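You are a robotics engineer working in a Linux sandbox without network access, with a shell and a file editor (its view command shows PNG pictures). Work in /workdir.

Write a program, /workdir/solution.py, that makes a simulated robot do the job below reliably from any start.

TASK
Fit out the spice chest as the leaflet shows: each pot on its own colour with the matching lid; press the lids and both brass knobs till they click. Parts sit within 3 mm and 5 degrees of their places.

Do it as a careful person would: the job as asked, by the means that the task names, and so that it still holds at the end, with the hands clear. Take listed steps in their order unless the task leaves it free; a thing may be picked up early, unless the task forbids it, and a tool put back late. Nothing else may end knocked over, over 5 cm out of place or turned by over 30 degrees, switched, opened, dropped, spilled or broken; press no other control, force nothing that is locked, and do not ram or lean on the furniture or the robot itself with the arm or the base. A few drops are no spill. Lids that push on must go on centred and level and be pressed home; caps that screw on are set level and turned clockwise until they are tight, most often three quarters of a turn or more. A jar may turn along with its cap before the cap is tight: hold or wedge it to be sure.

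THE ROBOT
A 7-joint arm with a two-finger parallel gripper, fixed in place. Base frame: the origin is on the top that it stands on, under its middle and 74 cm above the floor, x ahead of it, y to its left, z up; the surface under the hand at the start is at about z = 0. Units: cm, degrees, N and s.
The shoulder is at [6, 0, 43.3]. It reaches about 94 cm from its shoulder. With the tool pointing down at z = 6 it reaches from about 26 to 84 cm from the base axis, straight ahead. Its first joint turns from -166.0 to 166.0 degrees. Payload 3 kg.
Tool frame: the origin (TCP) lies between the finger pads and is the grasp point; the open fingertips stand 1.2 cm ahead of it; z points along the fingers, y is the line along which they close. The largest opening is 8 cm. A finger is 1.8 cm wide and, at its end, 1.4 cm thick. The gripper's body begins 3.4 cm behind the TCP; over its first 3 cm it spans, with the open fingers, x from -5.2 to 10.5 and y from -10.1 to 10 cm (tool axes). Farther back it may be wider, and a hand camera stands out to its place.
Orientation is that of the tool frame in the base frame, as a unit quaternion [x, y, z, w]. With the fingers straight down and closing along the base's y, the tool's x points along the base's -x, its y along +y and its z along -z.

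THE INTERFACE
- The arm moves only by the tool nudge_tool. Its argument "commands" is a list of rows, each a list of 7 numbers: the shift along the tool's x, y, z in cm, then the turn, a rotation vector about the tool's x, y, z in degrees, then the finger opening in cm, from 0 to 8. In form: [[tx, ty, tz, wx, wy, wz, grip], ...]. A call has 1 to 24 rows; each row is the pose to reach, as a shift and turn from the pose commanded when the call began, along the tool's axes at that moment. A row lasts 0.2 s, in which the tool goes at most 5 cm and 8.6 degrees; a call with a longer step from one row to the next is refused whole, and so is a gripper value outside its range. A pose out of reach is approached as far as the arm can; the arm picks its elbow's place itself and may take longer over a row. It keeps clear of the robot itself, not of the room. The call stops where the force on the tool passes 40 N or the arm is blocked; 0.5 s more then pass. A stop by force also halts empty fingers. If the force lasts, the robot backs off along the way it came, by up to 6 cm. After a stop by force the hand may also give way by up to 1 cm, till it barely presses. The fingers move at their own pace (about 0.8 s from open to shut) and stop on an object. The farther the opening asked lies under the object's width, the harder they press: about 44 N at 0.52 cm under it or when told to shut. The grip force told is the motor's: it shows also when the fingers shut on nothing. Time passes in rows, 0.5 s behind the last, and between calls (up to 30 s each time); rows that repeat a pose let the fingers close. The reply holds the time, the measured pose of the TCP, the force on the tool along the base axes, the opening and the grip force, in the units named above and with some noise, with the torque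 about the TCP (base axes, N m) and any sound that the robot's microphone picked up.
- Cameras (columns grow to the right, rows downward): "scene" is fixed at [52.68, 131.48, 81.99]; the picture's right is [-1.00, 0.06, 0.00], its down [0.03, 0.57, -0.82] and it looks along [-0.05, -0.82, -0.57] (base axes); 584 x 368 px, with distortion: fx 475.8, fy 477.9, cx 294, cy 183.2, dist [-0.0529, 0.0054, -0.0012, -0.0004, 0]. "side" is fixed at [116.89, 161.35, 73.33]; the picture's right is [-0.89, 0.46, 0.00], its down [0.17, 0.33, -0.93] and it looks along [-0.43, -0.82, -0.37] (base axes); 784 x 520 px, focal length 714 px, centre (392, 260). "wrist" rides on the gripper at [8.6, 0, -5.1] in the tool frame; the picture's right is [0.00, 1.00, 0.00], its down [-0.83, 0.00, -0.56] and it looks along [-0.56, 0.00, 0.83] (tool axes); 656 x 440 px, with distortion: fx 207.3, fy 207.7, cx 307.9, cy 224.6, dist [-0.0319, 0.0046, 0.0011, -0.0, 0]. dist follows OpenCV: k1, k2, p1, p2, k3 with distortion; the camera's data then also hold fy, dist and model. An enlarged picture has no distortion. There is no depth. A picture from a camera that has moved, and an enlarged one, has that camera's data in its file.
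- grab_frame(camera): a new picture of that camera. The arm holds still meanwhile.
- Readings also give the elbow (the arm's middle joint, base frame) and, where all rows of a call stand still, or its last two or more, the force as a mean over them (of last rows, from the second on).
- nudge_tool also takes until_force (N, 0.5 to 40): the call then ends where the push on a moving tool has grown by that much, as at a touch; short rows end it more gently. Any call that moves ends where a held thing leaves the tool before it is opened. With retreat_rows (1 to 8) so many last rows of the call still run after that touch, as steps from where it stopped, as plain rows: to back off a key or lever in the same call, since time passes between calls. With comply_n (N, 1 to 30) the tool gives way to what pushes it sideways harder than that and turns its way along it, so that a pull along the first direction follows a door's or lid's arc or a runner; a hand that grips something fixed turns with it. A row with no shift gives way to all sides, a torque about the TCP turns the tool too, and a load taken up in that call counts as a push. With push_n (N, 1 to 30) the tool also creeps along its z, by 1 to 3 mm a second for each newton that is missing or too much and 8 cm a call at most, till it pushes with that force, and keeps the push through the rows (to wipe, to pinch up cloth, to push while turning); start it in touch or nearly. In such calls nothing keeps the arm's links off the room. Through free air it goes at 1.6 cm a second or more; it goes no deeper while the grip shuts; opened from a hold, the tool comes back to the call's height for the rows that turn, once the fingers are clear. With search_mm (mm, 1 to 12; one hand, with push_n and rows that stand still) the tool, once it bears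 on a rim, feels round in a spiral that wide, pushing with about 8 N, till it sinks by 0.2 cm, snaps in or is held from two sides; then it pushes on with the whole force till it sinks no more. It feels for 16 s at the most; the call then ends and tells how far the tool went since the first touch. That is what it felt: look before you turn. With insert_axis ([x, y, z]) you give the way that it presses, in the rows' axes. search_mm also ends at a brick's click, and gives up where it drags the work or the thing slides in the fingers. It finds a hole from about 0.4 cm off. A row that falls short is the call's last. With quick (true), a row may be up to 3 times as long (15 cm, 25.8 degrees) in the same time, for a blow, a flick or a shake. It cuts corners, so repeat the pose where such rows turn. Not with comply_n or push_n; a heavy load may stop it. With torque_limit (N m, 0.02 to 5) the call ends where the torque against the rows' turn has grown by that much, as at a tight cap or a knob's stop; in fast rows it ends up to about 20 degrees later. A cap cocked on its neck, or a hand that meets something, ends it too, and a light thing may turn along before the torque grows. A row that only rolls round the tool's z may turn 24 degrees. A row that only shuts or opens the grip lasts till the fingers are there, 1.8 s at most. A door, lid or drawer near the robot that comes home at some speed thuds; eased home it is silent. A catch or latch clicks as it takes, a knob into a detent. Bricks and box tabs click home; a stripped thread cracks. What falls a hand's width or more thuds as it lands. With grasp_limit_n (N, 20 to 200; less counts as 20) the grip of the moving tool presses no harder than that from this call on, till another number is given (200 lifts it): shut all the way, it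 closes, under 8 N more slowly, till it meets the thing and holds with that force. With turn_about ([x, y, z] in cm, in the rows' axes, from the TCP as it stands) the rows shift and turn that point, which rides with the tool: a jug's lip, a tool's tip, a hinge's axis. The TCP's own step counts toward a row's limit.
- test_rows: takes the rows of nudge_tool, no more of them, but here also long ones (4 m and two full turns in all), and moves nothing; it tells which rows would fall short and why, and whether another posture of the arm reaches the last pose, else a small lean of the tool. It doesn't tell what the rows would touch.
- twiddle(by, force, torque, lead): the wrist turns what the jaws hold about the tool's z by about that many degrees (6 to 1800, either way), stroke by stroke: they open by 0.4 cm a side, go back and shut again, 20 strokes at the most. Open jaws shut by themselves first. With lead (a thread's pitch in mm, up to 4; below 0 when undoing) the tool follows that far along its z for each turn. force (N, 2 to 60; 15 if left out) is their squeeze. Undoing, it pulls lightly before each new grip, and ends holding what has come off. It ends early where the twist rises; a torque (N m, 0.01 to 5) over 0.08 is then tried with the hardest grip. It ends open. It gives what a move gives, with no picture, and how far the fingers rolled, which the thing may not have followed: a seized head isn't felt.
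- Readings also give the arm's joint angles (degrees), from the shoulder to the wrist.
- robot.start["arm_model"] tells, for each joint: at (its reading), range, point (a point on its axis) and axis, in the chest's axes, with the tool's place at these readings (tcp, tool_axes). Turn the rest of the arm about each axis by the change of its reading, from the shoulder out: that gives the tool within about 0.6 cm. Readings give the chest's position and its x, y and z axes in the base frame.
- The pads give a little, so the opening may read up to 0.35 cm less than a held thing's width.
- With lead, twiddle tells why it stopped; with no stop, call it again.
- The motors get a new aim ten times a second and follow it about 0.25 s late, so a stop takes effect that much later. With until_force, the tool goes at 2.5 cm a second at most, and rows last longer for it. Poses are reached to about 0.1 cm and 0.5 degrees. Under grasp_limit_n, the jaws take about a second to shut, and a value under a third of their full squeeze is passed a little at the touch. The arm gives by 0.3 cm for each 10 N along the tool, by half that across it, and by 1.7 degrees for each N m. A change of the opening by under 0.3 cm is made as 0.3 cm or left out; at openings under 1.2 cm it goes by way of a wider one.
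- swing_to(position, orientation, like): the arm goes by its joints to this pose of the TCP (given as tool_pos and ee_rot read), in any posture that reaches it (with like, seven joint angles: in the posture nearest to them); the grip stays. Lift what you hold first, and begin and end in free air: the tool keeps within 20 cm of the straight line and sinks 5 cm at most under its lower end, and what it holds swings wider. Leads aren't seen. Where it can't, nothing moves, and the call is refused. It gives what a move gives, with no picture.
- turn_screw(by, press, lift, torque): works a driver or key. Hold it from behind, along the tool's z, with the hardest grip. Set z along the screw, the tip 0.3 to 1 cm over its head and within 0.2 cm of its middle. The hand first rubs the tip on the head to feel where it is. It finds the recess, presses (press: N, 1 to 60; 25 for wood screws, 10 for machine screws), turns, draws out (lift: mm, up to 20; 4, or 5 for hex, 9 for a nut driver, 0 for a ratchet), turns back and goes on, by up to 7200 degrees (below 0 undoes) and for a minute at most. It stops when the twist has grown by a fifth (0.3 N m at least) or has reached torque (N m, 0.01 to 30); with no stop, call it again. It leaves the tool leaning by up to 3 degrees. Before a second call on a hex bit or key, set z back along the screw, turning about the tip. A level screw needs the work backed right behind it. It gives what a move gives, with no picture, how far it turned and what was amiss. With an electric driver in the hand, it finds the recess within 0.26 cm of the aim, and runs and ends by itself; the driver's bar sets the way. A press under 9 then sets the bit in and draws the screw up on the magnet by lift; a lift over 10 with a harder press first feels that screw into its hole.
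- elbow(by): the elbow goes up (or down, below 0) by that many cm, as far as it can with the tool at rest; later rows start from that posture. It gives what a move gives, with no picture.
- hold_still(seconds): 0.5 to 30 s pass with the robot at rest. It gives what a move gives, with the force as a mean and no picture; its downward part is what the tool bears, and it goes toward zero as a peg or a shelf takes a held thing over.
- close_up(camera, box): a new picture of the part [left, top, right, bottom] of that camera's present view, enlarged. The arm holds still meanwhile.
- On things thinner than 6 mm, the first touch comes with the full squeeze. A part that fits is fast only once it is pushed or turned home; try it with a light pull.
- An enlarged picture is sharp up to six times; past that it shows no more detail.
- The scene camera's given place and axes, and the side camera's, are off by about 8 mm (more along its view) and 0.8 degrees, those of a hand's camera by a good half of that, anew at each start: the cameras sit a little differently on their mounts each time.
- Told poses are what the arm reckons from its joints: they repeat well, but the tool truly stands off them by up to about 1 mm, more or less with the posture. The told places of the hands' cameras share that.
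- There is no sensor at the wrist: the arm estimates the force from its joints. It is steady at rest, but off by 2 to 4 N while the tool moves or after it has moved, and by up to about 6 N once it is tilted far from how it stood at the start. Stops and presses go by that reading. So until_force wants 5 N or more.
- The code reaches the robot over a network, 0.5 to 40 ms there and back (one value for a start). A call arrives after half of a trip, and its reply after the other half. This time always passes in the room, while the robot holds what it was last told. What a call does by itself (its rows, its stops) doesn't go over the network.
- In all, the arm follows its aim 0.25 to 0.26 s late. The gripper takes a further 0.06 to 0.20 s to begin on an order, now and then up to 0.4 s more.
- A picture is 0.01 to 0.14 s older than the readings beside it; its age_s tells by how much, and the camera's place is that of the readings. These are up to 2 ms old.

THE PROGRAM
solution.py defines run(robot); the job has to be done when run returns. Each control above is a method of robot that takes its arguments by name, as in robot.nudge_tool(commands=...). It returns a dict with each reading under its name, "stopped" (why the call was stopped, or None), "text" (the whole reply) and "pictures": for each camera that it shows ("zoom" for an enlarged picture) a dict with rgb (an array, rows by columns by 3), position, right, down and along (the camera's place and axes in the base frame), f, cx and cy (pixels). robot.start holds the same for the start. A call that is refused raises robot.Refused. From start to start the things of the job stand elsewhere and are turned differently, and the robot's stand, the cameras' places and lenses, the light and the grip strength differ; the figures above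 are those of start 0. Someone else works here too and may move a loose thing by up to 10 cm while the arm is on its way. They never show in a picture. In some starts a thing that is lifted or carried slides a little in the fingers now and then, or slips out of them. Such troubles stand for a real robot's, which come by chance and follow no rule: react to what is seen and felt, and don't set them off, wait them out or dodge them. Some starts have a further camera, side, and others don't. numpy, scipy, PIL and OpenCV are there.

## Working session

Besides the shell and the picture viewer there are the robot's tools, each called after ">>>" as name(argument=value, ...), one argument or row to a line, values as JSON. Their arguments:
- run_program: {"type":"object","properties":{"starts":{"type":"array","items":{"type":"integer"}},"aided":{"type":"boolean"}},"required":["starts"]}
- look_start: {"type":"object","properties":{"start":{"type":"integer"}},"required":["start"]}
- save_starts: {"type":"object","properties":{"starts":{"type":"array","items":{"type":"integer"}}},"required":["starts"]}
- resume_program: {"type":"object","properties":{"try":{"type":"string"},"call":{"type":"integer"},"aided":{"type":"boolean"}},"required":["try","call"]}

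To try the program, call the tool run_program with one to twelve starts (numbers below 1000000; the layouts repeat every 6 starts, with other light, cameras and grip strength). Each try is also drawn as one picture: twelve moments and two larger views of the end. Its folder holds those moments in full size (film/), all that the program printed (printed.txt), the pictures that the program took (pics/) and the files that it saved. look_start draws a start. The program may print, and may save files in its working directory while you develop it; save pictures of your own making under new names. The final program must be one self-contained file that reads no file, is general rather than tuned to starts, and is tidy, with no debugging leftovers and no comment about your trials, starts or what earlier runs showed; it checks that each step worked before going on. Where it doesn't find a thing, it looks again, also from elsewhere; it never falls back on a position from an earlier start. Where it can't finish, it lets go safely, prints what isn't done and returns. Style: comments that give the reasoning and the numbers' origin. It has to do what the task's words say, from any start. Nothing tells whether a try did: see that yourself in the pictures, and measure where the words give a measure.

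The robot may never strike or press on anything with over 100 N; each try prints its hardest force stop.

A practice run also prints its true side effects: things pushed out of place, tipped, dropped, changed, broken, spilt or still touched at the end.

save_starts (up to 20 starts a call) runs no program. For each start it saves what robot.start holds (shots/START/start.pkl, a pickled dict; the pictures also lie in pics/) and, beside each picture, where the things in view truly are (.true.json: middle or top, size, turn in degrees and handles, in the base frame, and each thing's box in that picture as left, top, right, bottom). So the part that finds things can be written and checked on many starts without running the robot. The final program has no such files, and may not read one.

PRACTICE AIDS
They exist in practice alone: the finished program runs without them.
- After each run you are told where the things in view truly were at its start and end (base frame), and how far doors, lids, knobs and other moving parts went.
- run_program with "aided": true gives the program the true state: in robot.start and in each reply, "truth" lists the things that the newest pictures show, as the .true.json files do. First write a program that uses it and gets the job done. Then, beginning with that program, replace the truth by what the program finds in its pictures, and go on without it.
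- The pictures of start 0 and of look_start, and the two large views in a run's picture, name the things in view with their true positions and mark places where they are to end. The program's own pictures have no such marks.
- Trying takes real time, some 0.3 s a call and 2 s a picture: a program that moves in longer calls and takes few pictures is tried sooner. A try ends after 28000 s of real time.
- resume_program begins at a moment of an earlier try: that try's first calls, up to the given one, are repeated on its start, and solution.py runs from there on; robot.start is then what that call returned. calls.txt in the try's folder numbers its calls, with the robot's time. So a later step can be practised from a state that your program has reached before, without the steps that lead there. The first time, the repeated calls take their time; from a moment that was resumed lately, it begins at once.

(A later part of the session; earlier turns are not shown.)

```bash
cd /workdir && wc -l src/* && cat src/a_geom.py src/b_vision.py
```

```text
  348 src/a_geom.py
  357 src/b_vision.py
  189 src/c_arm.py
  284 src/d_scene.py
  397 src/e_job.py
  126 src/f_job.py
 1701 total
"""Fits out the spice chest in the leaflet's order: dividers, pots, lids, cover, brass knobs.

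Each thing is known by its shape. The same shape is matched to the edges in the hand camera's
pictures (on the table, in the fingers and in the chest) and keeps the hand clear of it.
Units are cm, degrees and N. A pose is a 4 x 4 matrix in the base frame.
"""
from collections import Counter
from functools import lru_cache
from typing import NamedTuple

import cv2
import numpy as np
from scipy.optimize import least_squares, linear_sum_assignment
from scipy.spatial.distance import cdist
from scipy.spatial.transform import Rotation

# ---------------------------------------------------------------------------------- geometry

UP = np.array([0.0, 0.0, 1.0])
norm = np.linalg.norm


def frame(shift=(0, 0, 0), turn=(0, 0, 0)):
    """The pose with this origin and this rotation vector."""
    pose = np.eye(4)
    pose[:3, :3] = cv2.Rodrigues(np.radians(np.array(turn, float)))[0]
    pose[:3, 3] = shift
    return pose


def upright(x, y, z=0.0, yaw=0.0):
    return frame((x, y, z), (0, 0, yaw))


def hand_pose(point, yaw, lean=0.0):
    """The tool pointing down, its camera looking towards `yaw`; a lean lifts the camera's side."""
    return frame(point, (0, 0, yaw)) @ frame(turn=(0, 180 + lean, 0))


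def raised(pose, by):
    return frame((0, 0, by)) @ pose


def inverse(pose):
    return np.linalg.inv(pose)


def apply(pose, points):
    return np.asarray(points, float) @ pose[:3, :3].T + pose[:3, 3]


def offset(first, second):
    """Shift and rotation vector that lead from the first pose to the second, in the first's axes."""
    step = inverse(first) @ second
    return np.r_[step[:3, 3], Rotation.from_matrix(step[:3, :3]).as_rotvec(degrees=True)]


def wrap(angle, period=360.0):
    return (angle + period / 2) % period - period / 2


def heading(vector):
    return np.degrees(np.arctan2(vector[1], vector[0]))


def toward(angle):
    return np.array([np.cos(np.radians(angle)), np.sin(np.radians(angle)), 0.0])


def yaw_of(pose):
    """Heading of a pose, taken from its y axis, which stays level when the hand leans."""
    return heading(pose[:3, 1]) - 90


def tilt_of(pose):
    return np.degrees(np.arccos(np.clip(pose[2, 2], -1, 1)))


def apart(first, second):
    """Level distance between two poses."""
    return norm(first[:2, 3] - second[:2, 3])


def spaced(low, high, step):
    return np.linspace(low, high, int(np.ceil((high - low) / step)) + 1)


def around(radius, step):
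    """Level shifts in a honeycomb of that radius, the shortest first."""
    counts = range(-int(2 * radius / step), int(2 * radius / step) + 1)
    shifts = [step * (i * toward(0) + j * toward(60)) for i in counts for j in counts]
    return sorted((shift for shift in shifts if norm(shift) < 1.001 * radius), key=norm)


# ------------------------------------------------------------------------------------ shapes

class Solid:
    """A box or an upright cylinder, given by its extents along the axes of `pose`."""

    def __init__(self, x, y, z, is_round=False, pose=np.eye(4)):
        low, high = np.sort([x, y, z], axis=1).T
        self.half = (high - low) / 2
        self.pose = pose @ frame((low + high) / 2)
        self.back = inverse(self.pose)
        self.is_round = is_round

    def distance(self, points):
        local = apply(self.back, points)
        over = np.abs(local) - self.half
        if self.is_round:
            over = np.c_[norm(local[:, :2], axis=1) - self.half[0], over[:, 2]]
        return norm(np.maximum(over, 0), axis=1) + np.minimum(over.max(axis=1), 0)

    def hides(self, points, eye, grown):
        """Which sight lines pass through the solid, grown by that much on all sides."""
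        start, half = apply(self.back, eye), self.half + grown
        ray = apply(self.back, points) - start + 1e-9
        ends = np.stack([(-half - start) / ray, (half - start) / ray])
        enter, leave = ends.min(axis=0).max(axis=1), ends.max(axis=0).min(axis=1)
        if self.is_round:
            square, along = (ray[:, :2] ** 2).sum(axis=1), ray[:, :2] @ start[:2]
            root = np.sqrt(np.maximum(along ** 2 - square * (start[:2] @ start[:2] - half[0] ** 2), 0))
            enter = np.maximum(enter, (-along - root) / square)
            leave = np.minimum(leave, (-along + root) / square)
        return (enter > 0) & (enter < np.minimum(leave, 1))

    def skin(self, step):
        """Points all over the surface."""
        grid = np.stack(np.meshgrid(*[spaced(-h, h, step) for h in self.half]), -1).reshape(-1, 3)
        grid = grid[np.isclose(np.abs(grid), self.half).any(axis=1)]
        if self.is_round:
            grid[:, :2] /= np.maximum(norm(grid[:, :2], axis=1) / self.half[0], 1)[:, None]
        return apply(self.pose, grid)


def block(half_x, half_y, low, high):
    return Solid((-half_x, half_x), (-half_y, half_y), (low, high))


def cylinder(radius, low, high, x=0.0, y=0.0):
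    return Solid((x - radius, x + radius), (y - radius, y + radius), (low, high), is_round=True)


def line(start, end, step=0.5):
    """An edge, as rows of a point and the edge's direction there."""
    start, span = np.array(start, float), np.subtract(end, start)
    count = max(3, int(norm(span) / step))
    points = start + span * ((np.arange(count) + 1) / (count + 1))[:, None]
    return np.c_[points, np.tile(span / norm(span), (count, 1))]


def chain(corners, z, step=0.5):
    return np.vstack([line((*a, z), (*b, z), step) for a, b in zip(corners, corners[1:])])


def rectangle(left, right, near, far, z, step=0.5):
    return chain([(left, near), (right, near), (right, far), (left, far), (left, near)], z, step)


def ring(radius, z, x=0.0, y=0.0, count=48):
    angle = np.arange(count) * 2 * np.pi / count
    cos, sin = np.cos(angle), np.sin(angle)
    return np.c_[x + radius * cos, y + radius * sin, np.full(count, z), -sin, cos, np.zeros(count)]


def moved(pose, edges):
    return np.c_[apply(pose, edges[:, :3]), edges[:, 3:] @ pose[:3, :3].T]


class Shape:
    """A thing's solids and edges, about the middle of its foot.

    The edges at height `key` are its plainest outline from above. It looks the same after a
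    turn by `period`; 0 stands for a round thing. Where the outline tells little from afar, `patch`
    gives a mix of red, green and blue, points where that is strong and points where it is weak.
    """

    def __init__(self, solids, edges=(), key=0.0, period=0, grain=0.8, patch=None):
        self.solids, self.key, self.period, self.patch = solids, key, period, patch
        self.edges = np.vstack([np.empty((0, 6)), *edges])
        self.skin = np.vstack([solid.skin(grain) for solid in solids])
        self.height = self.skin[:, 2].max()
        self.radius = norm(self.skin[:, :2], axis=1).max()

    def middle(self, pose):
        return apply(pose, self.height / 2 * UP)

    def lowest(self, pose):
        return apply(pose, self.skin)[:, 2].min()

    def lying(self, pitch=0.0, roll=0.0):
        """Its pose on the table, with its middle over the origin, when it is tipped by these angles."""
        pose = frame(turn=(0, pitch, 0)) @ frame(turn=(roll, 0, 0)) @ frame(-self.height / 2 * UP)
        return raised(pose, -self.lowest(pose))

    def distance(self, pose, points):
        local = apply(inverse(pose), points)
        return np.min([solid.distance(local) for solid in self.solids], axis=0)

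    def hides(self, pose, points, eye, grown):
        points, eye = apply(inverse(pose), points), apply(inverse(pose), eye)
        return np.any([solid.hides(points, eye, grown) for solid in self.solids], axis=0)

    def outline(self, pose, eye):
        """The edges that show from `eye`, with the cylinders' sides, in the base frame."""
        edges, local = [self.edges], apply(inverse(pose), eye)
        for solid in self.solids:
            middle, (radius, _, half) = solid.pose[:3, 3], solid.half
            away = norm((local - middle)[:2])
            # From nearly overhead a cylinder's sides shrink to nothing.
            if solid.is_round and half > 0.4 and away > radius + 0.25 * abs(local[2]):
                for sign in (-1, 1):
                    angle = heading(local - middle) + sign * np.degrees(np.arccos(radius / away))
                    side = middle + radius * toward(angle)
                    edges.append(line(side - half * UP, side + half * UP, half / 4))
        edges = moved(pose, np.vstack(edges))
        return edges[~self.hides(pose, edges[:, :3], eye, -0.02)]


def nearest(shape, pose, other):
    """Of the poses in which the shape looks the same, the one that is turned most like the other."""
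    turn = yaw_of(other) - yaw_of(pose)
    return pose @ upright(0, 0, 0, turn - wrap(turn, shape.period) if shape.period else turn)


class Thing:
    """A shape at a pose; the pose is None while it isn't known."""

    def __init__(self, shape, pose=None, name=""):
        self.shape, self.pose, self.name = shape, pose, name
        self.riders = []                      # the things that move with it
        self.lost_at = None                   # where it was before it went missing
        self.fallen = False                   # whether it may lie any way up, or on something

    def shift_to(self, pose):
        for rider in self.riders:
            rider.pose = pose @ inverse(self.pose) @ rider.pose
        self.pose = pose

    @property
    def skin(self):
        return apply(self.pose, self.shape.skin)

    @property
    def middle(self):
        return self.shape.middle(self.pose)

    def distance(self, points):
        return self.shape.distance(self.pose, points)


# The kit's sizes were measured in enlarged pictures that were rectified to the parts' faces.
SIDES = (-1, 1)
PITCH = 6.5                                   # from one compartment to the next
SPOTS = [(x * PITCH, y * PITCH / 2) for x in (-1, 0, 1) for y in SIDES]
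FLOOR, WALL_TOP = 2.0, 4.2                    # heights in the base
PIN_X, PIN_HEIGHT = 12.5, 1.4                 # the pins: from the base's middle, and over the cover's tabs
DIVIDER_HEIGHT, RACK_FLOOR = 3.2, 0.5         # the dividers wait upright in a rack
POT_HEIGHT, PLUG = 5.0, 0.6                   # a lid's plug goes that deep into its pot
TAB = 0.4                                     # thickness of the cover's tabs, on which the knobs sit


def base_shape():
    solids = [block(13.8, 7.35, 0, FLOOR)]
    edges = [rectangle(-10.6, 10.6, -7.35, 7.35, WALL_TOP), rectangle(-9.5, 9.5, -6.25, 6.25, WALL_TOP)]
    edges += [ring(radius, FLOOR + 0.02, x, y, 32) for x, y in SPOTS for radius in (2.0, 2.6)]
    for s in SIDES:
        solids += [Solid((9.5 * s, 10.6 * s), (-7.35, 7.35), (0, WALL_TOP)),
                   Solid((-10.6, 10.6), (6.25 * s, 7.35 * s), (0, WALL_TOP)),
                   Solid((10.0 * s, 13.8 * s), (-1.3, 1.3), (0, WALL_TOP))]
        edges += [chain([(10.6 * s, -w), (13.8 * s, -w), (13.8 * s, w), (10.6 * s, w)], z, step)
                  for w, z, step in ((1.3, WALL_TOP, 0.25), (7.35, FLOOR, 0.5))]
    return Shape(solids, edges, WALL_TOP, 180)


def divider_shape(half, notches, notch_heights):
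    """A board 0.5 thick, with notches 0.6 wide that go half way through its height."""
    z = DIVIDER_HEIGHT
    cuts = [x + 0.3 * s for x in notches for s in SIDES]
    ends = [-half, *(cuts if z in notch_heights else ()), half]            # of the top's stretches
    edges = [line((x, -0.2, z), (x, 0.2, z), 0.06) for x in ends]
    edges += [line((half * s, -0.2, 0), (half * s, 0.2, 0), 0.06) for s in SIDES]
    for y in (-0.25, 0.25):
        edges += [line((a, y, z), (b, y, z), 0.25) for a, b in zip(ends[::2], ends[1::2])]
        edges += [line((-half, y, 0), (half, y, 0), 0.6)] + [line((half * s, y, 0), (half * s, y, z), 0.3) for s in SIDES]
        edges += [line(*((x, y, height) for height in notch_heights), 0.2) for x in cuts]
    return Shape([block(half, 0.25, 0, z)], edges, z, 180)


def cover_shape():
    solids = [block(1.4, 7.35, 5.0, 5.4), cylinder(1.1, 5.4, 7.7)]
    edges = [rectangle(-10.6, 10.6, -7.35, 7.35, 5.4)]
    for s in SIDES:
        solids += [Solid((1.4 * s, 10.6 * s), (-7.35, 7.35), (0, 5.4)),
                   Solid((10.6 * s, 13.8 * s), (-1.3, 1.3), (0, TAB))]
        edges += [rectangle(1.4 * s, 10.1 * s, -6.85, 6.85, 5.4), ring(0.5, TAB, PIN_X * s, count=8),
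                  chain([(10.6 * s, -1.3), (13.8 * s, -1.3), (13.8 * s, 1.3), (10.6 * s, 1.3)], TAB)]
    return Shape(solids, edges, 5.4, 180)


def leaflet_shape():
    """A sheet of 42 x 31 that leans back by 30 degrees, with its dark "from above" panel."""
    sheet = frame(turn=(60, 0, 0))
    edges = [rectangle(-21, 21, 0, 30.9, 0, 0.7), rectangle(6.3, 19.1, 1.45, 8.5, 0, 0.4)]
    solids = [Solid((-21, 21), (0, 30.9), (-0.5, 0), pose=sheet), Solid((-21, 21), (4, 18), (0, 5))]
    panel, paper = (moved(sheet, rectangle(6.3 - d, 19.1 + d, 1.45 - d, 8.5 + d, 0, 2.5))[:, :3] for d in (-0.8, 0.6))
    return Shape(solids, [moved(sheet, edge) for edge in edges], 0.0, 360, 3, ((0, -0.5, -0.5), panel, paper))


@lru_cache(maxsize=None)
def hand_shape(opening):
    """The hand in the tool frame: body, wrist, the box on its back, the camera, the fingers."""
    solids = [block(2.0, 10.1, -6, -3.4), block(2.4, 10.3, -11.5, -6), cylinder(4.6, -24, -11),
              block(2.6, 9.2, -14.5, -11.5), Solid((-5.25, -2.4), (-1.7, 1.7), (-8.3, -4.4)),
              Solid((-1.3, 1.3), (-1.3, 1.3), (-1.3, 1.3), pose=frame((9.2, 0, -6.7), (0, -34, 0))),
              Solid((-3, 3), (-0.6, 0.6), (-0.5, 0.5), pose=frame((5.6, 0, -8.4), (0, -21, 0)))]
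    for s in SIDES:
        pad = s * opening / 2
        solids += [Solid((-0.9, 0.9), (pad, pad + 1.4 * s), (-0.6, 1.2)),
                   Solid((-1.0, 1.0), (pad + 0.8 * s, pad + 2.0 * s), (-1.5, -0.6)),
                   Solid((-1.1, 1.1), (pad + 1.2 * s, pad + 2.6 * s), (-3.4, -1.5))]
    return Shape(solids)


BASE, COVER, LEAFLET = base_shape(), cover_shape(), leaflet_shape()
LONG, SHORT = DIVIDERS = divider_shape(9.85, (-3.25, 3.25), (1.6, 3.2)), divider_shape(6.6, (0,), (0, 1.6))
STRETCH = Shape([block(1, 0.25, 0, DIVIDER_HEIGHT)],                        # 2 cm of a divider's length
                [line((-1, y, z), (1, y, z), 0.06) for y in (-0.25, 0.25) for z in (0, DIVIDER_HEIGHT)], DIVIDER_HEIGHT)
RACK = Shape([block(4.5, 2.0, 0, RACK_FLOOR)]                               # the part that holds one divider
             + [Solid((-4.5, 4.5), (0.32 * s, 0.92 * s), (0, 1.5)) for s in SIDES],
             [rectangle(-4.5, 4.5, 0.32 * s, 0.92 * s, 1.5) for s in SIDES])
POT = Shape([cylinder(2.2, 0, 0.25), cylinder(2.4, 0.25, POT_HEIGHT)],
            [ring(2.2, 0), ring(2.29, POT_HEIGHT)] + [ring(2.4, z) for z in (0.25, 1.2, 4.0, POT_HEIGHT)], POT_HEIGHT)
LID = Shape([cylinder(2.2, 0, PLUG), cylinder(2.45, PLUG, 0.9), cylinder(0.8, 0.9, 2.1)],
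< truncated lines 343-459 >
... under 0.45.
FAINT, PLAIN, SURE = 0.45, 0.53, 0.72
SOFT=2
HIDDEN = 0.25           # with less of its outline in view, a picture tells nothing of a thing


class Fit(NamedTuple):
    pose: np.ndarray
    score: float        # the share of the outline in view that met an edge
    shown: float        # the share of the outline that was in view


def best(fits):
    return max(fits, key=lambda found: found.score, default=Fit(None, 0.0, 0.0))


def fit(view, shape, pose, give=STANDING, reach=0.5, others=(), pivot=None):
    """Draws a shape's outline onto the picture's edges, from up to `reach` cm off.

    `give` holds for the axes of `pivot`, else for level ones at the shape's key outline.
    """
    pivot = upright(*apply(pose, shape.key * UP), yaw_of(pose)) if pivot is None else pivot
    local, change, stiffness = inverse(pivot) @ pose, np.zeros(6), np.diag(1 / np.square(give))
    for width in (reach, reach / 3):
        edges = shape.outline(pose, view.eye)
        shown = view.shows(edges[:, :3], others)
        if shown.sum() < 12:
            return Fit(pose, 0.0, 0.0)
        edges = edges[shown]
        points = edges[:, :3]
        pixels, normals = view.normals(edges)
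        rates = np.stack([((view.project(points + 0.01 * axis) - pixels) * normals).sum(axis=1) / 0.01
                          for axis in pivot[:3, :3].T], axis=1)
        scale = np.median(norm(rates, axis=1))
        rates = np.c_[rates, np.radians(np.cross(apply(inverse(pivot), points) - change[:3], rates))]
        sharp = 0.6 + 0.015 * scale                    # the blur, and 0.15 mm of error in the sizes
        wide = max(width * scale, 3 * sharp)
        distances, weights = view.crossings(pixels, normals, wide)
        step = np.zeros(6)
        # Each point is drawn to all edges near it, ever more narrowly; points with none drop out.
        for spread in np.geomspace(wide / 2, sharp, 8).tolist() + [sharp] * 3:
            pull = weights * np.exp(-0.5 * ((distances - (rates @ step)[:, None]) / spread) ** 2)
            total = pull.sum(axis=1) + 1e-9
            weighted = rates.T * total / (total + 0.3) / (2 * spread) ** 2
            step = np.linalg.solve(weighted @ rates + stiffness,
                                   weighted @ ((pull * distances).sum(axis=1) / total) - stiffness @ change)
        change = change + step
        pose = pivot @ frame(change[:3], change[3:]) @ local
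    # Points that fall together in the picture count as one, and a small part of an outline may meet edges by chance.
    crowd = np.maximum(1 - cdist(pixels, pixels) / (0.3 * scale), 0).sum(axis=1)
    return Fit(pose, np.average(pull.max(axis=1), weights=1 / crowd) * min(1, shown.mean() / 0.3), shown.mean())


def best_fit(view, shape, pose, give=STANDING, reach=0.5, others=(), pivot=None):
    """The best of fits from all over the reach, since a shadow or a rim's second edge can trap a single one."""
    found, middle = fit(view, shape, pose, give, reach, others, pivot), 0
    for radius, step in ((reach, 0.3), (reach / 4, reach / 8)) if found.shown > HIDDEN else ():
        found = best([found] + [fit(view, shape, frame(middle + shift) @ pose, give, 0.7 * step, others, pivot)
                                for shift in around(radius, step)])
        middle = (found.pose - pose)[:3, 3] * (1, 1, 0)
    return found


def by_edges(view, outlines, middle, span):
    """Rows of (match, x, y, index): the shifts, up to `span`, at which one of the outlines meets edges.

    Picture and outlines are cast onto the level plane through `middle`. An outline in that plane
    holds wherever it is shifted, one with depth only nearby. Edge directions are compared as
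    doubled angles, so it doesn't matter which side is the brighter.
    """
    def cast(points):
        return (view.eye - middle + (points - view.eye) * (view.eye[2] - middle[2]) / (view.eye[2] - points[:, 2:]))[:, :2]

    size = max(norm(cast(edges[:, :3]), axis=1).max() for edges in outlines)
    cell = 0.3 if size > 12 else 0.2 if size > 2 else 0.1
    rim = int(size / cell) + 2
    plane = level_grid(middle, int(span / cell) + rim, cell)
    pixels = view.project(plane)
    tones = sample(view.tones, pixels)
    dx, dy = slopes(tones - cv2.GaussianBlur(tones, (0, 0), SOFT))         # without the soft shadows
    weight = view.heeds(pixels) / ((dx * dx + dy * dy).sum(axis=2) + np.float32(2 * view.grain) ** 2)
    fields = [cv2.GaussianBlur(part.sum(axis=2) * weight, (0, 0), 0.8) for part in (dx * dx - dy * dy, 2 * dx * dy)]
    found = []
    for index, edges in enumerate(outlines):
        points = cast(edges[:, :3])
        angles = 2 * np.radians(heading((cast(edges[:, :3] + 0.01 * edges[:, 3:]) - points).T) + 90)
        match = 0
        for field, values in zip(fields, (np.cos(angles), np.sin(angles))):
            kernel = np.zeros((2 * rim + 1, 2 * rim + 1), np.float32)
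            np.add.at(kernel.T, tuple(np.rint(points.T / cell).astype(int) + rim), values)
            match = match + cv2.matchTemplate(field, kernel, cv2.TM_CCORR) / len(edges)
        rows, columns = np.nonzero((match == cv2.dilate(match, np.ones((7, 7)))) & (match > 0.12))
        found += [(match[r, c], *(plane[r + rim, c + rim] - middle)[:2], index) for r, c in zip(rows, columns)]
    return sorted(found, reverse=True)


def by_patch(view, patch, poses, span, cell):
    """Rows of (contrast, x, y, index): the shifts of one of the poses at which a patch stands out from even surroundings."""
    mix, inside, outside = patch
    tone, centre = view.tones @ np.float32(mix), inside.mean(axis=0)
    places = level_grid(poses[0][:3, 3] + centre * UP, int(span / cell), cell)
    pixels = view.project(places)
    # Only places with the right tone are worth trying; OpenCV takes up to 32767 rows of them.
    places = places[view.heeds(pixels) & (sample(tone, pixels) > np.quantile(tone, 0.3) + 0.15)]
    places = places[::len(places) // 32000 + 1]
    found = []
    for index, pose in enumerate(poses if len(places) else ()):
        shifts = places - apply(pose, centre)
        inner, outer = (sample(tone, view.project(shifts[:, None] + apply(pose, points))) for points in (inside, outside))
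        contrast = inner.mean(axis=1) - inner.std(axis=1) - outer.mean(axis=1) - outer.std(axis=1)
        found += [(contrast[i], *shifts[i, :2], index) for i in np.flatnonzero(contrast > 0.15)]
    return sorted(found, reverse=True)


def level_grid(middle, count, cell):
    axis = np.arange(-count, count + 1) * cell
    return middle + np.stack(np.broadcast_arrays(axis, axis[:, None], 0), -1)


def guesses(view, shape, middle, span, foot, count, others=()):
    """The likeliest upright poses of a shape within `span` of `middle`."""
    turned = [upright(*middle[:2], foot, yaw) for yaw in np.arange(0, shape.period or 1, 5 if shape.patch else 2.5)]
    centre = apply(turned[0], shape.key * UP)
    if shape.patch:
        found = by_patch(view, shape.patch, turned, span, min(0.8, shape.radius / 4))
    else:
        key = shape.edges[np.abs(shape.edges[:, 2] - shape.key) < 0.01]
        found = by_edges(view, [moved(pose, key) for pose in turned], centre, span)
    if found and others and not shape.period:
        # A round outline is some known thing's if the sight line through it ends on that thing.
        sights = centre + np.array(found)[:, 1:] * (1, 1, 0) - view.eye
        ends = view.eye - sights * view.eye[2] / sights[:, 2:]
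        taken = np.any([other.shape.hides(other.pose, ends, view.eye, 0) for other in others], axis=0)
        found = [row for row, is_taken in zip(found, taken) if not is_taken]
    poses = [upright(x, y) @ turned[index] for _, x, y, index in found[:15 * count]]
    if not shape.patch:
        # The rest of the outline tells the thing from others that share some of its lines.
        poses.sort(key=lambda pose: -likeness(view, shape, pose))
    kept = []
    for pose in poses:
        if all(apart(pose, other) > 1.2 or abs(wrap(yaw_of(pose) - yaw_of(other), shape.period or 1)) > 8
               for other in kept):
            kept.append(pose)
        if len(kept) == count:
            break
    return kept


def fallen_guesses(view, shape, spots, span):
    """Poses of a shape that lies any way up within `span` of one of the spots, the likeliest first."""
    step = 30 / np.hypot(shape.radius, shape.height / 2)                   # a turn that shifts its corners by 0.5 cm
    lies = [shape.lying(*angles) for angles in LIES[shape][:3] + [(45, 0)] * (shape in (POT, LID))]
    lies = [upright(0, 0, 0, yaw) @ lie for lie in lies
            for yaw in np.arange(0, shape.period or (1 if abs(lie[2, 2]) > 0.99 else 360), step)]
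    found = []
    for spot in spots:
        outlines = [shape.outline(frame(spot) @ lie, view.eye) for lie in lies]
        found += [(match, frame(spot + (x, y, 0)) @ lies[index])
                  for match, x, y, index in by_edges(view, outlines, spot + shape.height / 2 * UP, span)[:40]]
    return [pose for _, pose in sorted(found, key=lambda row: -row[0])]


def fit_fallen(view, shape, pose, others):
    """Fits a part that may lie any way up. Most parts look much alike when turned over, so that is tried too."""
    pivot = upright(*shape.middle(pose))
    fits = [best_fit(view, shape, start, TUMBLED, 0.6, others, pivot)
            for start in (pose, pose @ frame(shape.height * UP, (0, 180, 0)))]
    same, turned = (fit(view, shape, found.pose, TUMBLED, 0.2, others, pivot) for found in fits)
    log('   same %.2f turned %.2f' % (same.score, turned.score))
    return turned if turned.score > same.score + 0.02 else same


def at_rest(shape, pose, eye, floor):
    """Makes a fitted pose exact where it comes near a way of lying on the floor; a picture tells tilt and distance poorly."""
    if not shape.period and 8 < tilt_of(pose) < 172:
        pose = pose @ upright(0, 0, 0, heading(-pose[2]))                  # spun till its y axis is level
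    middle = goal = shape.middle(pose)
    for lie in (shape.lying(*angles) for angles in LIES[shape]):
        top, height = pose[:3, :3] @ lie[2, :3], floor + shape.middle(lie)[2]
        if top[2] > np.cos(np.radians(min(8, 20 / shape.radius))):
            if abs(middle[2] - height) < 0.8:
                goal = eye + (middle - eye) * (eye[2] - height) / (eye[2] - middle[2])
            return frame(goal, np.degrees(np.cross(top, UP))) @ frame(-middle) @ pose
    return pose


def likeness(view, shape, pose):
    """A quick measure of how much of the outline has an edge within a few pixels."""
    pixels, normals = view.normals(shape.outline(pose, view.eye)[::3])
    inside = view.heeds(pixels)
    return (view.crossings(pixels, normals, 2)[1].max(axis=1) ** 2 * inside).sum() / max(inside.sum(), 0.6 * len(inside))


def fit_held(view, shape, pose, others):
    """The pose of a part in the fingers, and whether it has slid or tipped from the given one."""
    tool = view.hand.pose
    pads = upright(*apply(tool, (0, 0, 0.5)), yaw_of(tool))
    firm = best_fit(view, shape, pose, (0.08, 0.1, 0.05, 0.3, 0.3, 1), 0.2, others, pads)
    give = (0.5, 0.2, 0.5, 2, 8, 3)
    fits = [fit(view, shape, pads @ frame((0, 0, -drop), (0, pitch, 0)) @ inverse(pads) @ pose, give, 0.3, others, pads)
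            for drop in (-0.3, 0, 0.3, 0.6, 0.9) for pitch in (0, -5, 5, -11, 11, -18, 18, -26, 26)]
    fits.sort(key=lambda found: -found.score)
    loose = best(fit(view, shape, found.pose, give, 0.15, others, pads) for found in fits[:5])
    # Along the sight line a small part is seen poorly, so it has to fit clearly better to count as slid.
    slid = loose.score > max(firm.score + 0.08, PLAIN) and loose.shown > 0.3
    log('   firm %.2f %.2f loose %.2f %.2f' % (firm[1:] + loose[1:]), 'v%d' % view.n, 'SLID' * int(slid))
    return (loose if slid else firm).pose, slid


def wood_end(view, pose, start, due):
    """Where the plain wood of a divider's top stops: at the first sharp edge from `start` on, else at `due`."""
    xs = np.linspace(start, due + 4 * np.sign(due), 3000)
    points = apply(pose, np.outer(xs, (1, 0, 0)) + DIVIDER_HEIGHT * UP)
    way = np.cumsum(norm(np.gradient(view.project(points), axis=0), axis=1) * view.shows(points))
    picks = np.searchsorted(way, np.arange(0.5, way[-1], 0.5))         # two to a pixel
    if len(picks) < 8:
        return due
    colours = np.mean([view.colours(points[picks] + y * pose[:3, 1]) for y in np.linspace(-0.15, 0.15, 21)], axis=0)
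    # Taking off the slope at a coarser scale leaves out soft shadows.
    fine, coarse = (norm(np.gradient(cv2.GaussianBlur(np.log(colours[None] + 25), (0, 0), blur)[0], axis=0), axis=1)
                    for blur in (2, 12))
    slope = 2 * (fine - coarse)
    peaks = (slope >= np.roll(slope, 1)) & (slope > np.roll(slope, -1)) & (slope > 0.03)
    return xs[picks[peaks.argmax()]] if peaks.any() else due


def fit_held_divider(look, shape, pose, eye):
    """The pose of a divider in the fingers, and whether it has slid or tipped from the given one.

    The camera is just over its near end and sees only its top; each end gets a picture of its own.
    The top's width roughly tells the near end's height. The sight line to the far end (or notch)
    is flat: if that seems farther off than it can be, it stands higher.
    """
    sign = np.sign(apply(inverse(pose), eye)[0])
    near, far = sign * np.array([9.85, -3.0] if shape is LONG else [6.6, -6.6])
    top = upright(0, 0, DIVIDER_HEIGHT)
    near_view, far_view = (look(apply(pose @ top, [(x - 1, 0, 0), (x + 1, 0, 0)])) for x in (near - 0.5 * sign, far))
    near_part, far_part = upright(near - sign, 0), upright(far + sign, 0)

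    seen = best(fit(near_view, STRETCH, pose @ near_part @ upright(0, y), (0.001, 0.2, 1, 0.001, 0.001, 0.001), 0.15)
                for y in (0, -0.15, 0.15, -0.3, 0.3))
    _, aside, higher = offset(pose @ near_part, seen.pose)[:3]
    _, eye_y, eye_z = apply(inverse(pose @ top), eye)
    pose = pose @ upright(0, eye_y + (aside - eye_y) * eye_z / (eye_z - higher))
    pose = pose @ upright(wood_end(near_view, pose, near - 1.5 * sign, near) - near, 0)
    end = pose @ upright(near, 0)
    pose = best(fit(far_view, STRETCH, end @ upright(0, 0, 0, yaw) @ upright(-near, 0) @ far_part, (0.001,) * 5 + (1,), 0.2,
                    pivot=end) for yaw in (0, -0.7, 0.7, -1.4, 1.4)).pose @ inverse(far_part)

    (eye_x, _, eye_z), (pads_x, _, pads_z) = apply(inverse(pose @ top), [eye, apply(far_view.hand.pose, (-1.5, 0, -0.2))])
    seeming = wood_end(far_view, pose, eye_x + (pads_x - eye_x) * eye_z / (eye_z - pads_z), far)
    rise = eye_z * (seeming - far) / (seeming - eye_x)
    log('   near %.2f far %.2f score %.2f' % (higher, rise, seen.score), 'v%d' % near_view.n)
    # The near end's height is unsure by 5 mm, the far end's by 1 mm.
    return raised(pose, np.clip(rise, -0.5, 0.5)), abs(higher) > 0.9 or abs(rise) > 0.15
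```

```bash
cd /workdir && sed -n 340,348p src/a_geom.py; sed -n 1,112p src/b_vision.py; cat src/c_arm.py
```

```text
             patch=((0.5, 0.5, -1), ring(0.45, 1, count=6)[:, :3], ring(2.2, 1, count=16)[:, :3]))
# The robot's stand: a round foot, the plate that overhangs the table, the arm's foot and a post.
STAND = Shape([cylinder(12.5, 0, 6.5), Solid((-19, 14.5), (-12.8, 21), (6.5, 10)),
               cylinder(8.8, 10, 43, 6), cylinder(3, 10, 120, -13, 17)], grain=10)

# The ways a part can come to lie on a level top, as pitch and roll. At 146 a lid rests on rim and knob.
LIES = {POT: [(0, 0), (90, 0), (180, 0)], KNOB: [(0, 0), (90, 0), (180, 0)], LID: [(0, 0), (146, 0), (180, 0)],
        LONG: [(0, 0), (0, 90), (0, -90), (90, 0), (-90, 0)], COVER: [(0, 0)]}
LIES[SHORT] = LIES[LONG]


# ------------------------------------------------------------------------------------ vision

class Lens:
    """The projection of a picture, with the camera's pose (axes: right, down, along)."""

    def __init__(self, picture, camera):
        self.camera = camera
        self.size = np.array(picture["rgb"].shape[1::-1])
        self.focal = np.array([picture["f"], picture.get("fy", picture["f"])])
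        self.centre = np.array([picture["cx"], picture["cy"]]) - 0.5
        self.dist = np.array(picture.get("dist", np.zeros(5)), float)

    @property
    def eye(self):
        return self.camera[:3, 3]

    def project(self, points):
        local = apply(inverse(self.camera), points)
        depth = np.maximum(local[..., 2], 0.4 * norm(local[..., :2], axis=-1) + 1e-6)
        x, y = local[..., 0] / depth, local[..., 1] / depth
        k1, k2, p1, p2, k3 = self.dist
        r = x * x + y * y
        gain = 1 + r * (k1 + r * (k2 + r * k3))
        bent = [x * gain + 2 * p1 * x * y + p2 * (r + 2 * x * x), y * gain + p1 * (r + 2 * y * y) + 2 * p2 * x * y]
        return np.stack(bent, -1) * self.focal + self.centre


class View(Lens):
    """One picture of the hand camera; `hand` is the hand as it stood in it."""

    def __init__(self, picture, camera, hand):
        super().__init__(picture, camera)
        self.picture, self.hand = picture, hand
        self.rgb = picture["rgb"].astype(np.float32)
        # Taken against the brightness round it, an edge is as strong in the shade as in the light.
        smooth = cv2.GaussianBlur(self.rgb, (0, 0), 0.7) + 25
        self.tones = np.log(smooth)
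        self.slopes = [slope / cv2.GaussianBlur(smooth, (0, 0), 7) for slope in slopes(smooth)]
        # Most of a picture is plain, so its median slope is the camera's grain.
        self.grain = 0.006 + 1.5 * np.median(norm(self.slopes[0][::4, ::4], axis=2))
        self.heeded = np.pad(np.ones(self.size[::-1] - 8, np.uint8), 4)

    def heeds(self, pixels):
        columns, rows = np.moveaxis(np.clip(np.rint(pixels), 0, self.size - 1).astype(int), -1, 0)
        return self.heeded[rows, columns] > 0

    def ignore(self, things):
        """From now on passes over whatever lies within 3.5 mm of these things' outlines."""
        points = np.vstack([thing.shape.outline(thing.pose, self.eye) for thing in things])[:, :3]
        points = points[self.shows(points, things)]
        for pixel, radius in zip(self.project(points), 0.35 * self.focal[0] / norm(points - self.eye, axis=1)):
            cv2.circle(self.heeded, np.rint(pixel).astype(int).tolist(), round(radius), 0, -1)
        return self

    def shows(self, points, others=()):
        """Which points lie in the picture, hidden neither by the hand nor by the other things."""
        shown = self.heeds(self.project(points)) & ~self.hand.shape.hides(self.hand.pose, points, self.eye, 0.05)
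        for other in others:
            shown &= ~other.shape.hides(other.pose, points, self.eye, -0.02)
        return shown

    def colours(self, points):
        return sample(self.rgb, self.project(points)[None])[0]

    def normals(self, edges):
        """Where edges lie in the picture, and the unit vectors across them."""
        pixels = self.project(edges[..., :3])
        along = self.project(edges[..., :3] + 0.01 * edges[..., 3:]) - pixels
        return pixels, along[..., ::-1] * (1, -1) / (norm(along, axis=-1, keepdims=True) + 1e-12)

    def crossings(self, pixels, normals, width):
        """The picture's edges up to `width` pixels along each normal: distances and weights (0 to 1)."""
        steps = np.arange(-np.ceil(width) - 1, np.ceil(width) + 1.1, 0.5)
        places = pixels[:, None] + normals[:, None] * steps[:, None]
        sideways = (normals[:, ::-1] * (1, -1))[:, None]
        dx, dy = (sum(sample(slope, places + k * sideways, cv2.INTER_CUBIC) for k in (-1.2, 0, 1.2)) / 3
                  for slope in self.slopes)
        nx, ny = normals[:, :1, None], normals[:, 1:, None]
        across, along = norm(dx * nx + dy * ny, axis=2), norm(dx * ny - dy * nx, axis=2)[:, 1:-1]
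        before, here, after = across[:, :-2], across[:, 1:-1], across[:, 2:]
        peak = (here > before) & (here >= after)
        vertex = 0.25 * (before - after) / np.minimum(before - 2 * here + after, -1e-9)
        return steps[1:-1] + peak * vertex, peak * here ** 2 / (here ** 2 + 4 * along ** 2 + self.grain ** 2)


def slopes(image):
    return [cv2.Sobel(image, cv2.CV_32F, dx, 1 - dx) / 8 for dx in (1, 0)]


def sample(image, pixels, method=cv2.INTER_LINEAR):
    return cv2.remap(image, pixels.astype(np.float32), None, method, borderMode=cv2.BORDER_REPLICATE)


# How far a fit may shift and turn a thing along and about x, y and z (standard deviations).
STANDING = (3, 3, 0.001, 0.001, 0.001, 10)
NEARLY_STANDING = (1, 1, 0.1, 0.3, 0.3, 3)
NEARLY_LEVEL = (1, 1, 0.03, 0.001, 0.001, 3)
FREE = (1, 1, 0.5, 5, 5, 5)
TUMBLED = (1, 1, 1.5, 20, 20, 20)

# Shares of an outline that meet edges: a true fit has 0.6 to 0.9, a chance one under 0.45.
FAINT, PLAIN, SURE = 0.45, 0.53, 0.72
SOFT=2
HIDDEN = 0.25           # with less of its outline in view, a picture tells nothing of a thing


class Fit(NamedTuple):
    pose: np.ndarray
    score: float        # the share of the outline in view that met an edge
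    shown: float        # the share of the outline that was in view


# --------------------------------------------------------------------------------------- arm

class Trouble(Exception):
    """A step didn't work out, but may be tried again."""


class Missing(Exception):
    """A part wasn't found from any outlook."""


class Arm:
    """The robot's controls, in terms of poses."""

    def __init__(self, robot):
        self.robot = robot
        model, chest = robot.start["arm_model"], np.array(robot.start["chest position"])
        self.zero, self.limits = np.array(model["at"]), np.array(model["range"])
        self.points = np.array(model["point"]) + chest
        self.axes = model["axis"] / norm(model["axis"], axis=1, keepdims=True)
        self.tcp = frame(model["tcp"] + chest,
                         Rotation.from_matrix(np.transpose(model["tool_axes"])).as_rotvec(degrees=True))
        self.shoulder = self.points[0] * (1, 1, 0)
        self.clicked = False
        self.note(robot.start)
        self.grip = min(self.opening, 8.0)

    def note(self, reply, aim=None):
        """Keeps a reply's readings and the commanded pose, from which rows count. Tells whether the aim was reached."""
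        self.pose = frame(reply["tool_pos"], Rotation.from_quat(reply["ee_rot"]).as_rotvec(degrees=True))
        self.joints, self.force = np.array(reply["joint angles"]), np.array(reply["force"])
        self.opening = reply["opening"]
        self.listen(reply)
        arrived = aim is not None and not reply["stopped"] and "out of reach" not in reply["text"]
        self.aim = aim if arrived else self.pose
        return arrived

    def listen(self, reply):
        self.clicked |= any(sound in str(reply.get("heard")) for sound in ("snap", "click"))

    def forward(self, joints):
        """The tool's pose at these joint angles, with a point on each joint's axis and the axes."""
        link, points, axes = np.eye(4), [], []
        for point, axis, angle in zip(self.points, self.axes, joints - self.zero):
            points.append(apply(link, point))
            axes.append(link[:3, :3] @ axis)
            turn = frame(turn=axis * angle)
            turn[:3, 3] = point - turn[:3, :3] @ point
            link = link @ turn
        return link @ self.tcp, np.array(points), np.array(axes)

    def posture(self, pose):
        """Joint angles for a pose with the elbow up, or None where it is out of comfortable reach."""
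        bearing = heading(pose[:3, 3] - self.shoulder)
        low, high = self.limits[:, 0] + 3, self.limits[:, 1] - 3
        low[3] = 32                            # the elbow is straight at 27, and near that it can't steer
        middle = self.limits[6].mean()
        joints = np.array([bearing, 20, 0, 120, 0, 40, middle + wrap(bearing - yaw_of(pose) - middle)])
        ease = np.array([1, 1, 0.2, 1, 1, 1, 1])           # the third joint would tip the elbow sideways
        for _ in range(40):
            tool, points, axes = self.forward(joints)
            # A turn counts as the arc that it makes at the wrist's distance, 20 cm.
            miss = np.r_[pose[:3, 3] - tool[:3, 3], 20 * tool[:3, :3] @ np.radians(offset(tool, pose)[3:])]
            if norm(miss) < 0.02:
                return joints
            rates = np.r_[np.cross(axes, tool[:3, 3] - points).T, 20 * axes.T] * ease
            step = np.degrees(rates.T @ np.linalg.solve(rates @ rates.T + np.eye(6), miss)) * ease
            joints = np.clip(joints + step * min(1, 20 / np.abs(step).max()), low, high)
        return None

    def strain(self, pose):
        """How awkward a pose is. With the elbow nearly shut or the forearm twisted, the arm drifts into odd postures."""
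        joints = self.posture(pose)
        if joints is None:
            return np.inf
        folded, twisted = max(0, joints[3] - 154) / 5, joints[4] / 30
        return folded ** 2 + twisted ** 2 + abs(joints[6] - self.limits[6].mean()) / 500

    def swing(self, pose, joints=None):
        """Goes to a pose by turning all joints evenly. Tells whether it got there."""
        joints = self.posture(pose) if joints is None else joints
        if joints is None:
            raise Trouble("it is out of reach")
        halfway = (self.joints + joints) / 2
        # A wide arc would stray too far from the straight line, and be refused.
        if abs(joints[0] - self.joints[0]) > 70 and not self.swing(self.forward(halfway)[0], halfway):
            return False
        reply = self.robot.swing_to(position=pose[:3, 3].tolist(), like=joints.tolist(),
                                    orientation=Rotation.from_matrix(pose[:3, :3]).as_quat().tolist())
        return self.note(reply, pose)

    def rows(self, poses):
        return [[*offset(self.aim, pose).tolist(), float(self.grip)] for pose in poses]

    def move(self, *corners, pace=3.0, **options):
        """Goes through the poses in straight lines, by `pace` cm a row at most. Tells whether it got there."""
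        path = []
        for start, end in zip((self.aim, *corners), corners):
            step = offset(start, end)
            count = int(max(norm(step[:3]) / pace, norm(step[3:]) / 7)) + 1
            path += [start @ frame(step[:3] * k / count, step[3:] * k / count) for k in range(1, count + 1)]
        for first in range(0, len(path), 24):
            poses = path[first:first + 24]
            if not self.note(self.robot.nudge_tool(commands=self.rows(poses), **options), poses[-1]):
                return False
        return True

    def settle(self, pose):
        """Comes to a pose in free air. The joints stick in small steps, but come true to 0.2 mm out of a slow descent."""
        self.move(raised(pose, 0.5), pace=1.5)
        self.move(pose, pose, pace=0.1)
        self.aim = self.pose                   # so the next move makes good whatever is missing

    def can_reach(self, pose):
        return "would fall short" not in self.robot.test_rows(commands=self.rows([pose]))

    def set_grip(self, grip, **options):
        self.grip = grip
        return self.move(self.aim, **options)

    @property
    def hand(self):
        return Thing(hand_shape(round(self.opening, 1)), self.pose)


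class Camera:
    """The hand camera. `error` leads from its told pose to its true one."""

    def __init__(self, arm):
        self.arm, self.error = arm, np.eye(4)
        self.whole = arm.robot.start["pictures"]["wrist"]
        self.mount = inverse(arm.pose) @ self.told(self.whole)

    @staticmethod
    def told(picture):
        axes = np.transpose([picture["right"], picture["down"], picture["along"]])
        return frame(picture["position"], Rotation.from_matrix(axes).as_rotvec(degrees=True))

    @property
    def eye(self):
        return (self.arm.pose @ self.mount @ self.error)[:3, 3]

    def look(self, points=None):
        """A new picture, enlarged to the points if any are given."""
        lens = Lens(self.whole, self.arm.pose @ self.mount @ self.error)
        box = None
        if points is not None:
            pixels = lens.project(points)
            low, high = pixels.min(axis=0), pixels.max(axis=0)
            # Past six times an enlarged picture gains no detail.
            half = max(1.4 * ((high - low) / lens.size).max(), 1 / 6) * lens.size / 2
            if half[0] < 0.4 * lens.size[0]:
                middle = np.clip((low + high) / 2, half, lens.size - half)
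                box = np.r_[middle - half, middle + half].astype(int).tolist()
        robot = self.arm.robot
        reply = robot.close_up(camera="wrist", box=box) if box else robot.grab_frame(camera="wrist")
        self.arm.listen(reply)
        picture = reply["pictures"]["zoom" if box else "wrist"]
        return View(picture, self.told(picture) @ self.error, self.arm.hand)

    def calibrate(self, sightings):
        """Finds the error that makes all views agree on one level base, and returns the base's pose.

        Each sighting is a view and the pose that the base seemed to have in it.
        """
        points, start = BASE.edges[::12, :3], sightings[0][1]

        def base(values):
            return upright(*start[:2, 3], 0, yaw_of(start)) @ upright(*values[6:])

        def misses(values):
            rows = []
            for view, seeming in sightings:
                seen = apply(inverse(view.camera) @ seeming, points)
                due = apply(inverse(self.told(view.picture) @ frame(values[:3], values[3:6])) @ base(values), points)
                rows.append(seen / norm(seen, axis=1, keepdims=True) * norm(due, axis=1, keepdims=True) - due)
            return np.ravel(rows)

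        def weighed(values):
            # A view is good to 0.4 mm, the camera's told pose to some 5 mm and half a degree, the table's height to 1 mm.
            return np.r_[misses(values) / 0.04 / len(points) ** 0.5,
                         values[:6] / (0.4, 0.4, 0.7, 0.45, 0.45, 0.45), values[8] / 0.1]

        values = least_squares(weighed, np.zeros(10)).x
        if misses(values).std() > 0.08:
            raise Trouble("the views of the base don't agree")
        self.error = frame(values[:3], values[3:6])
        return base(values)
```

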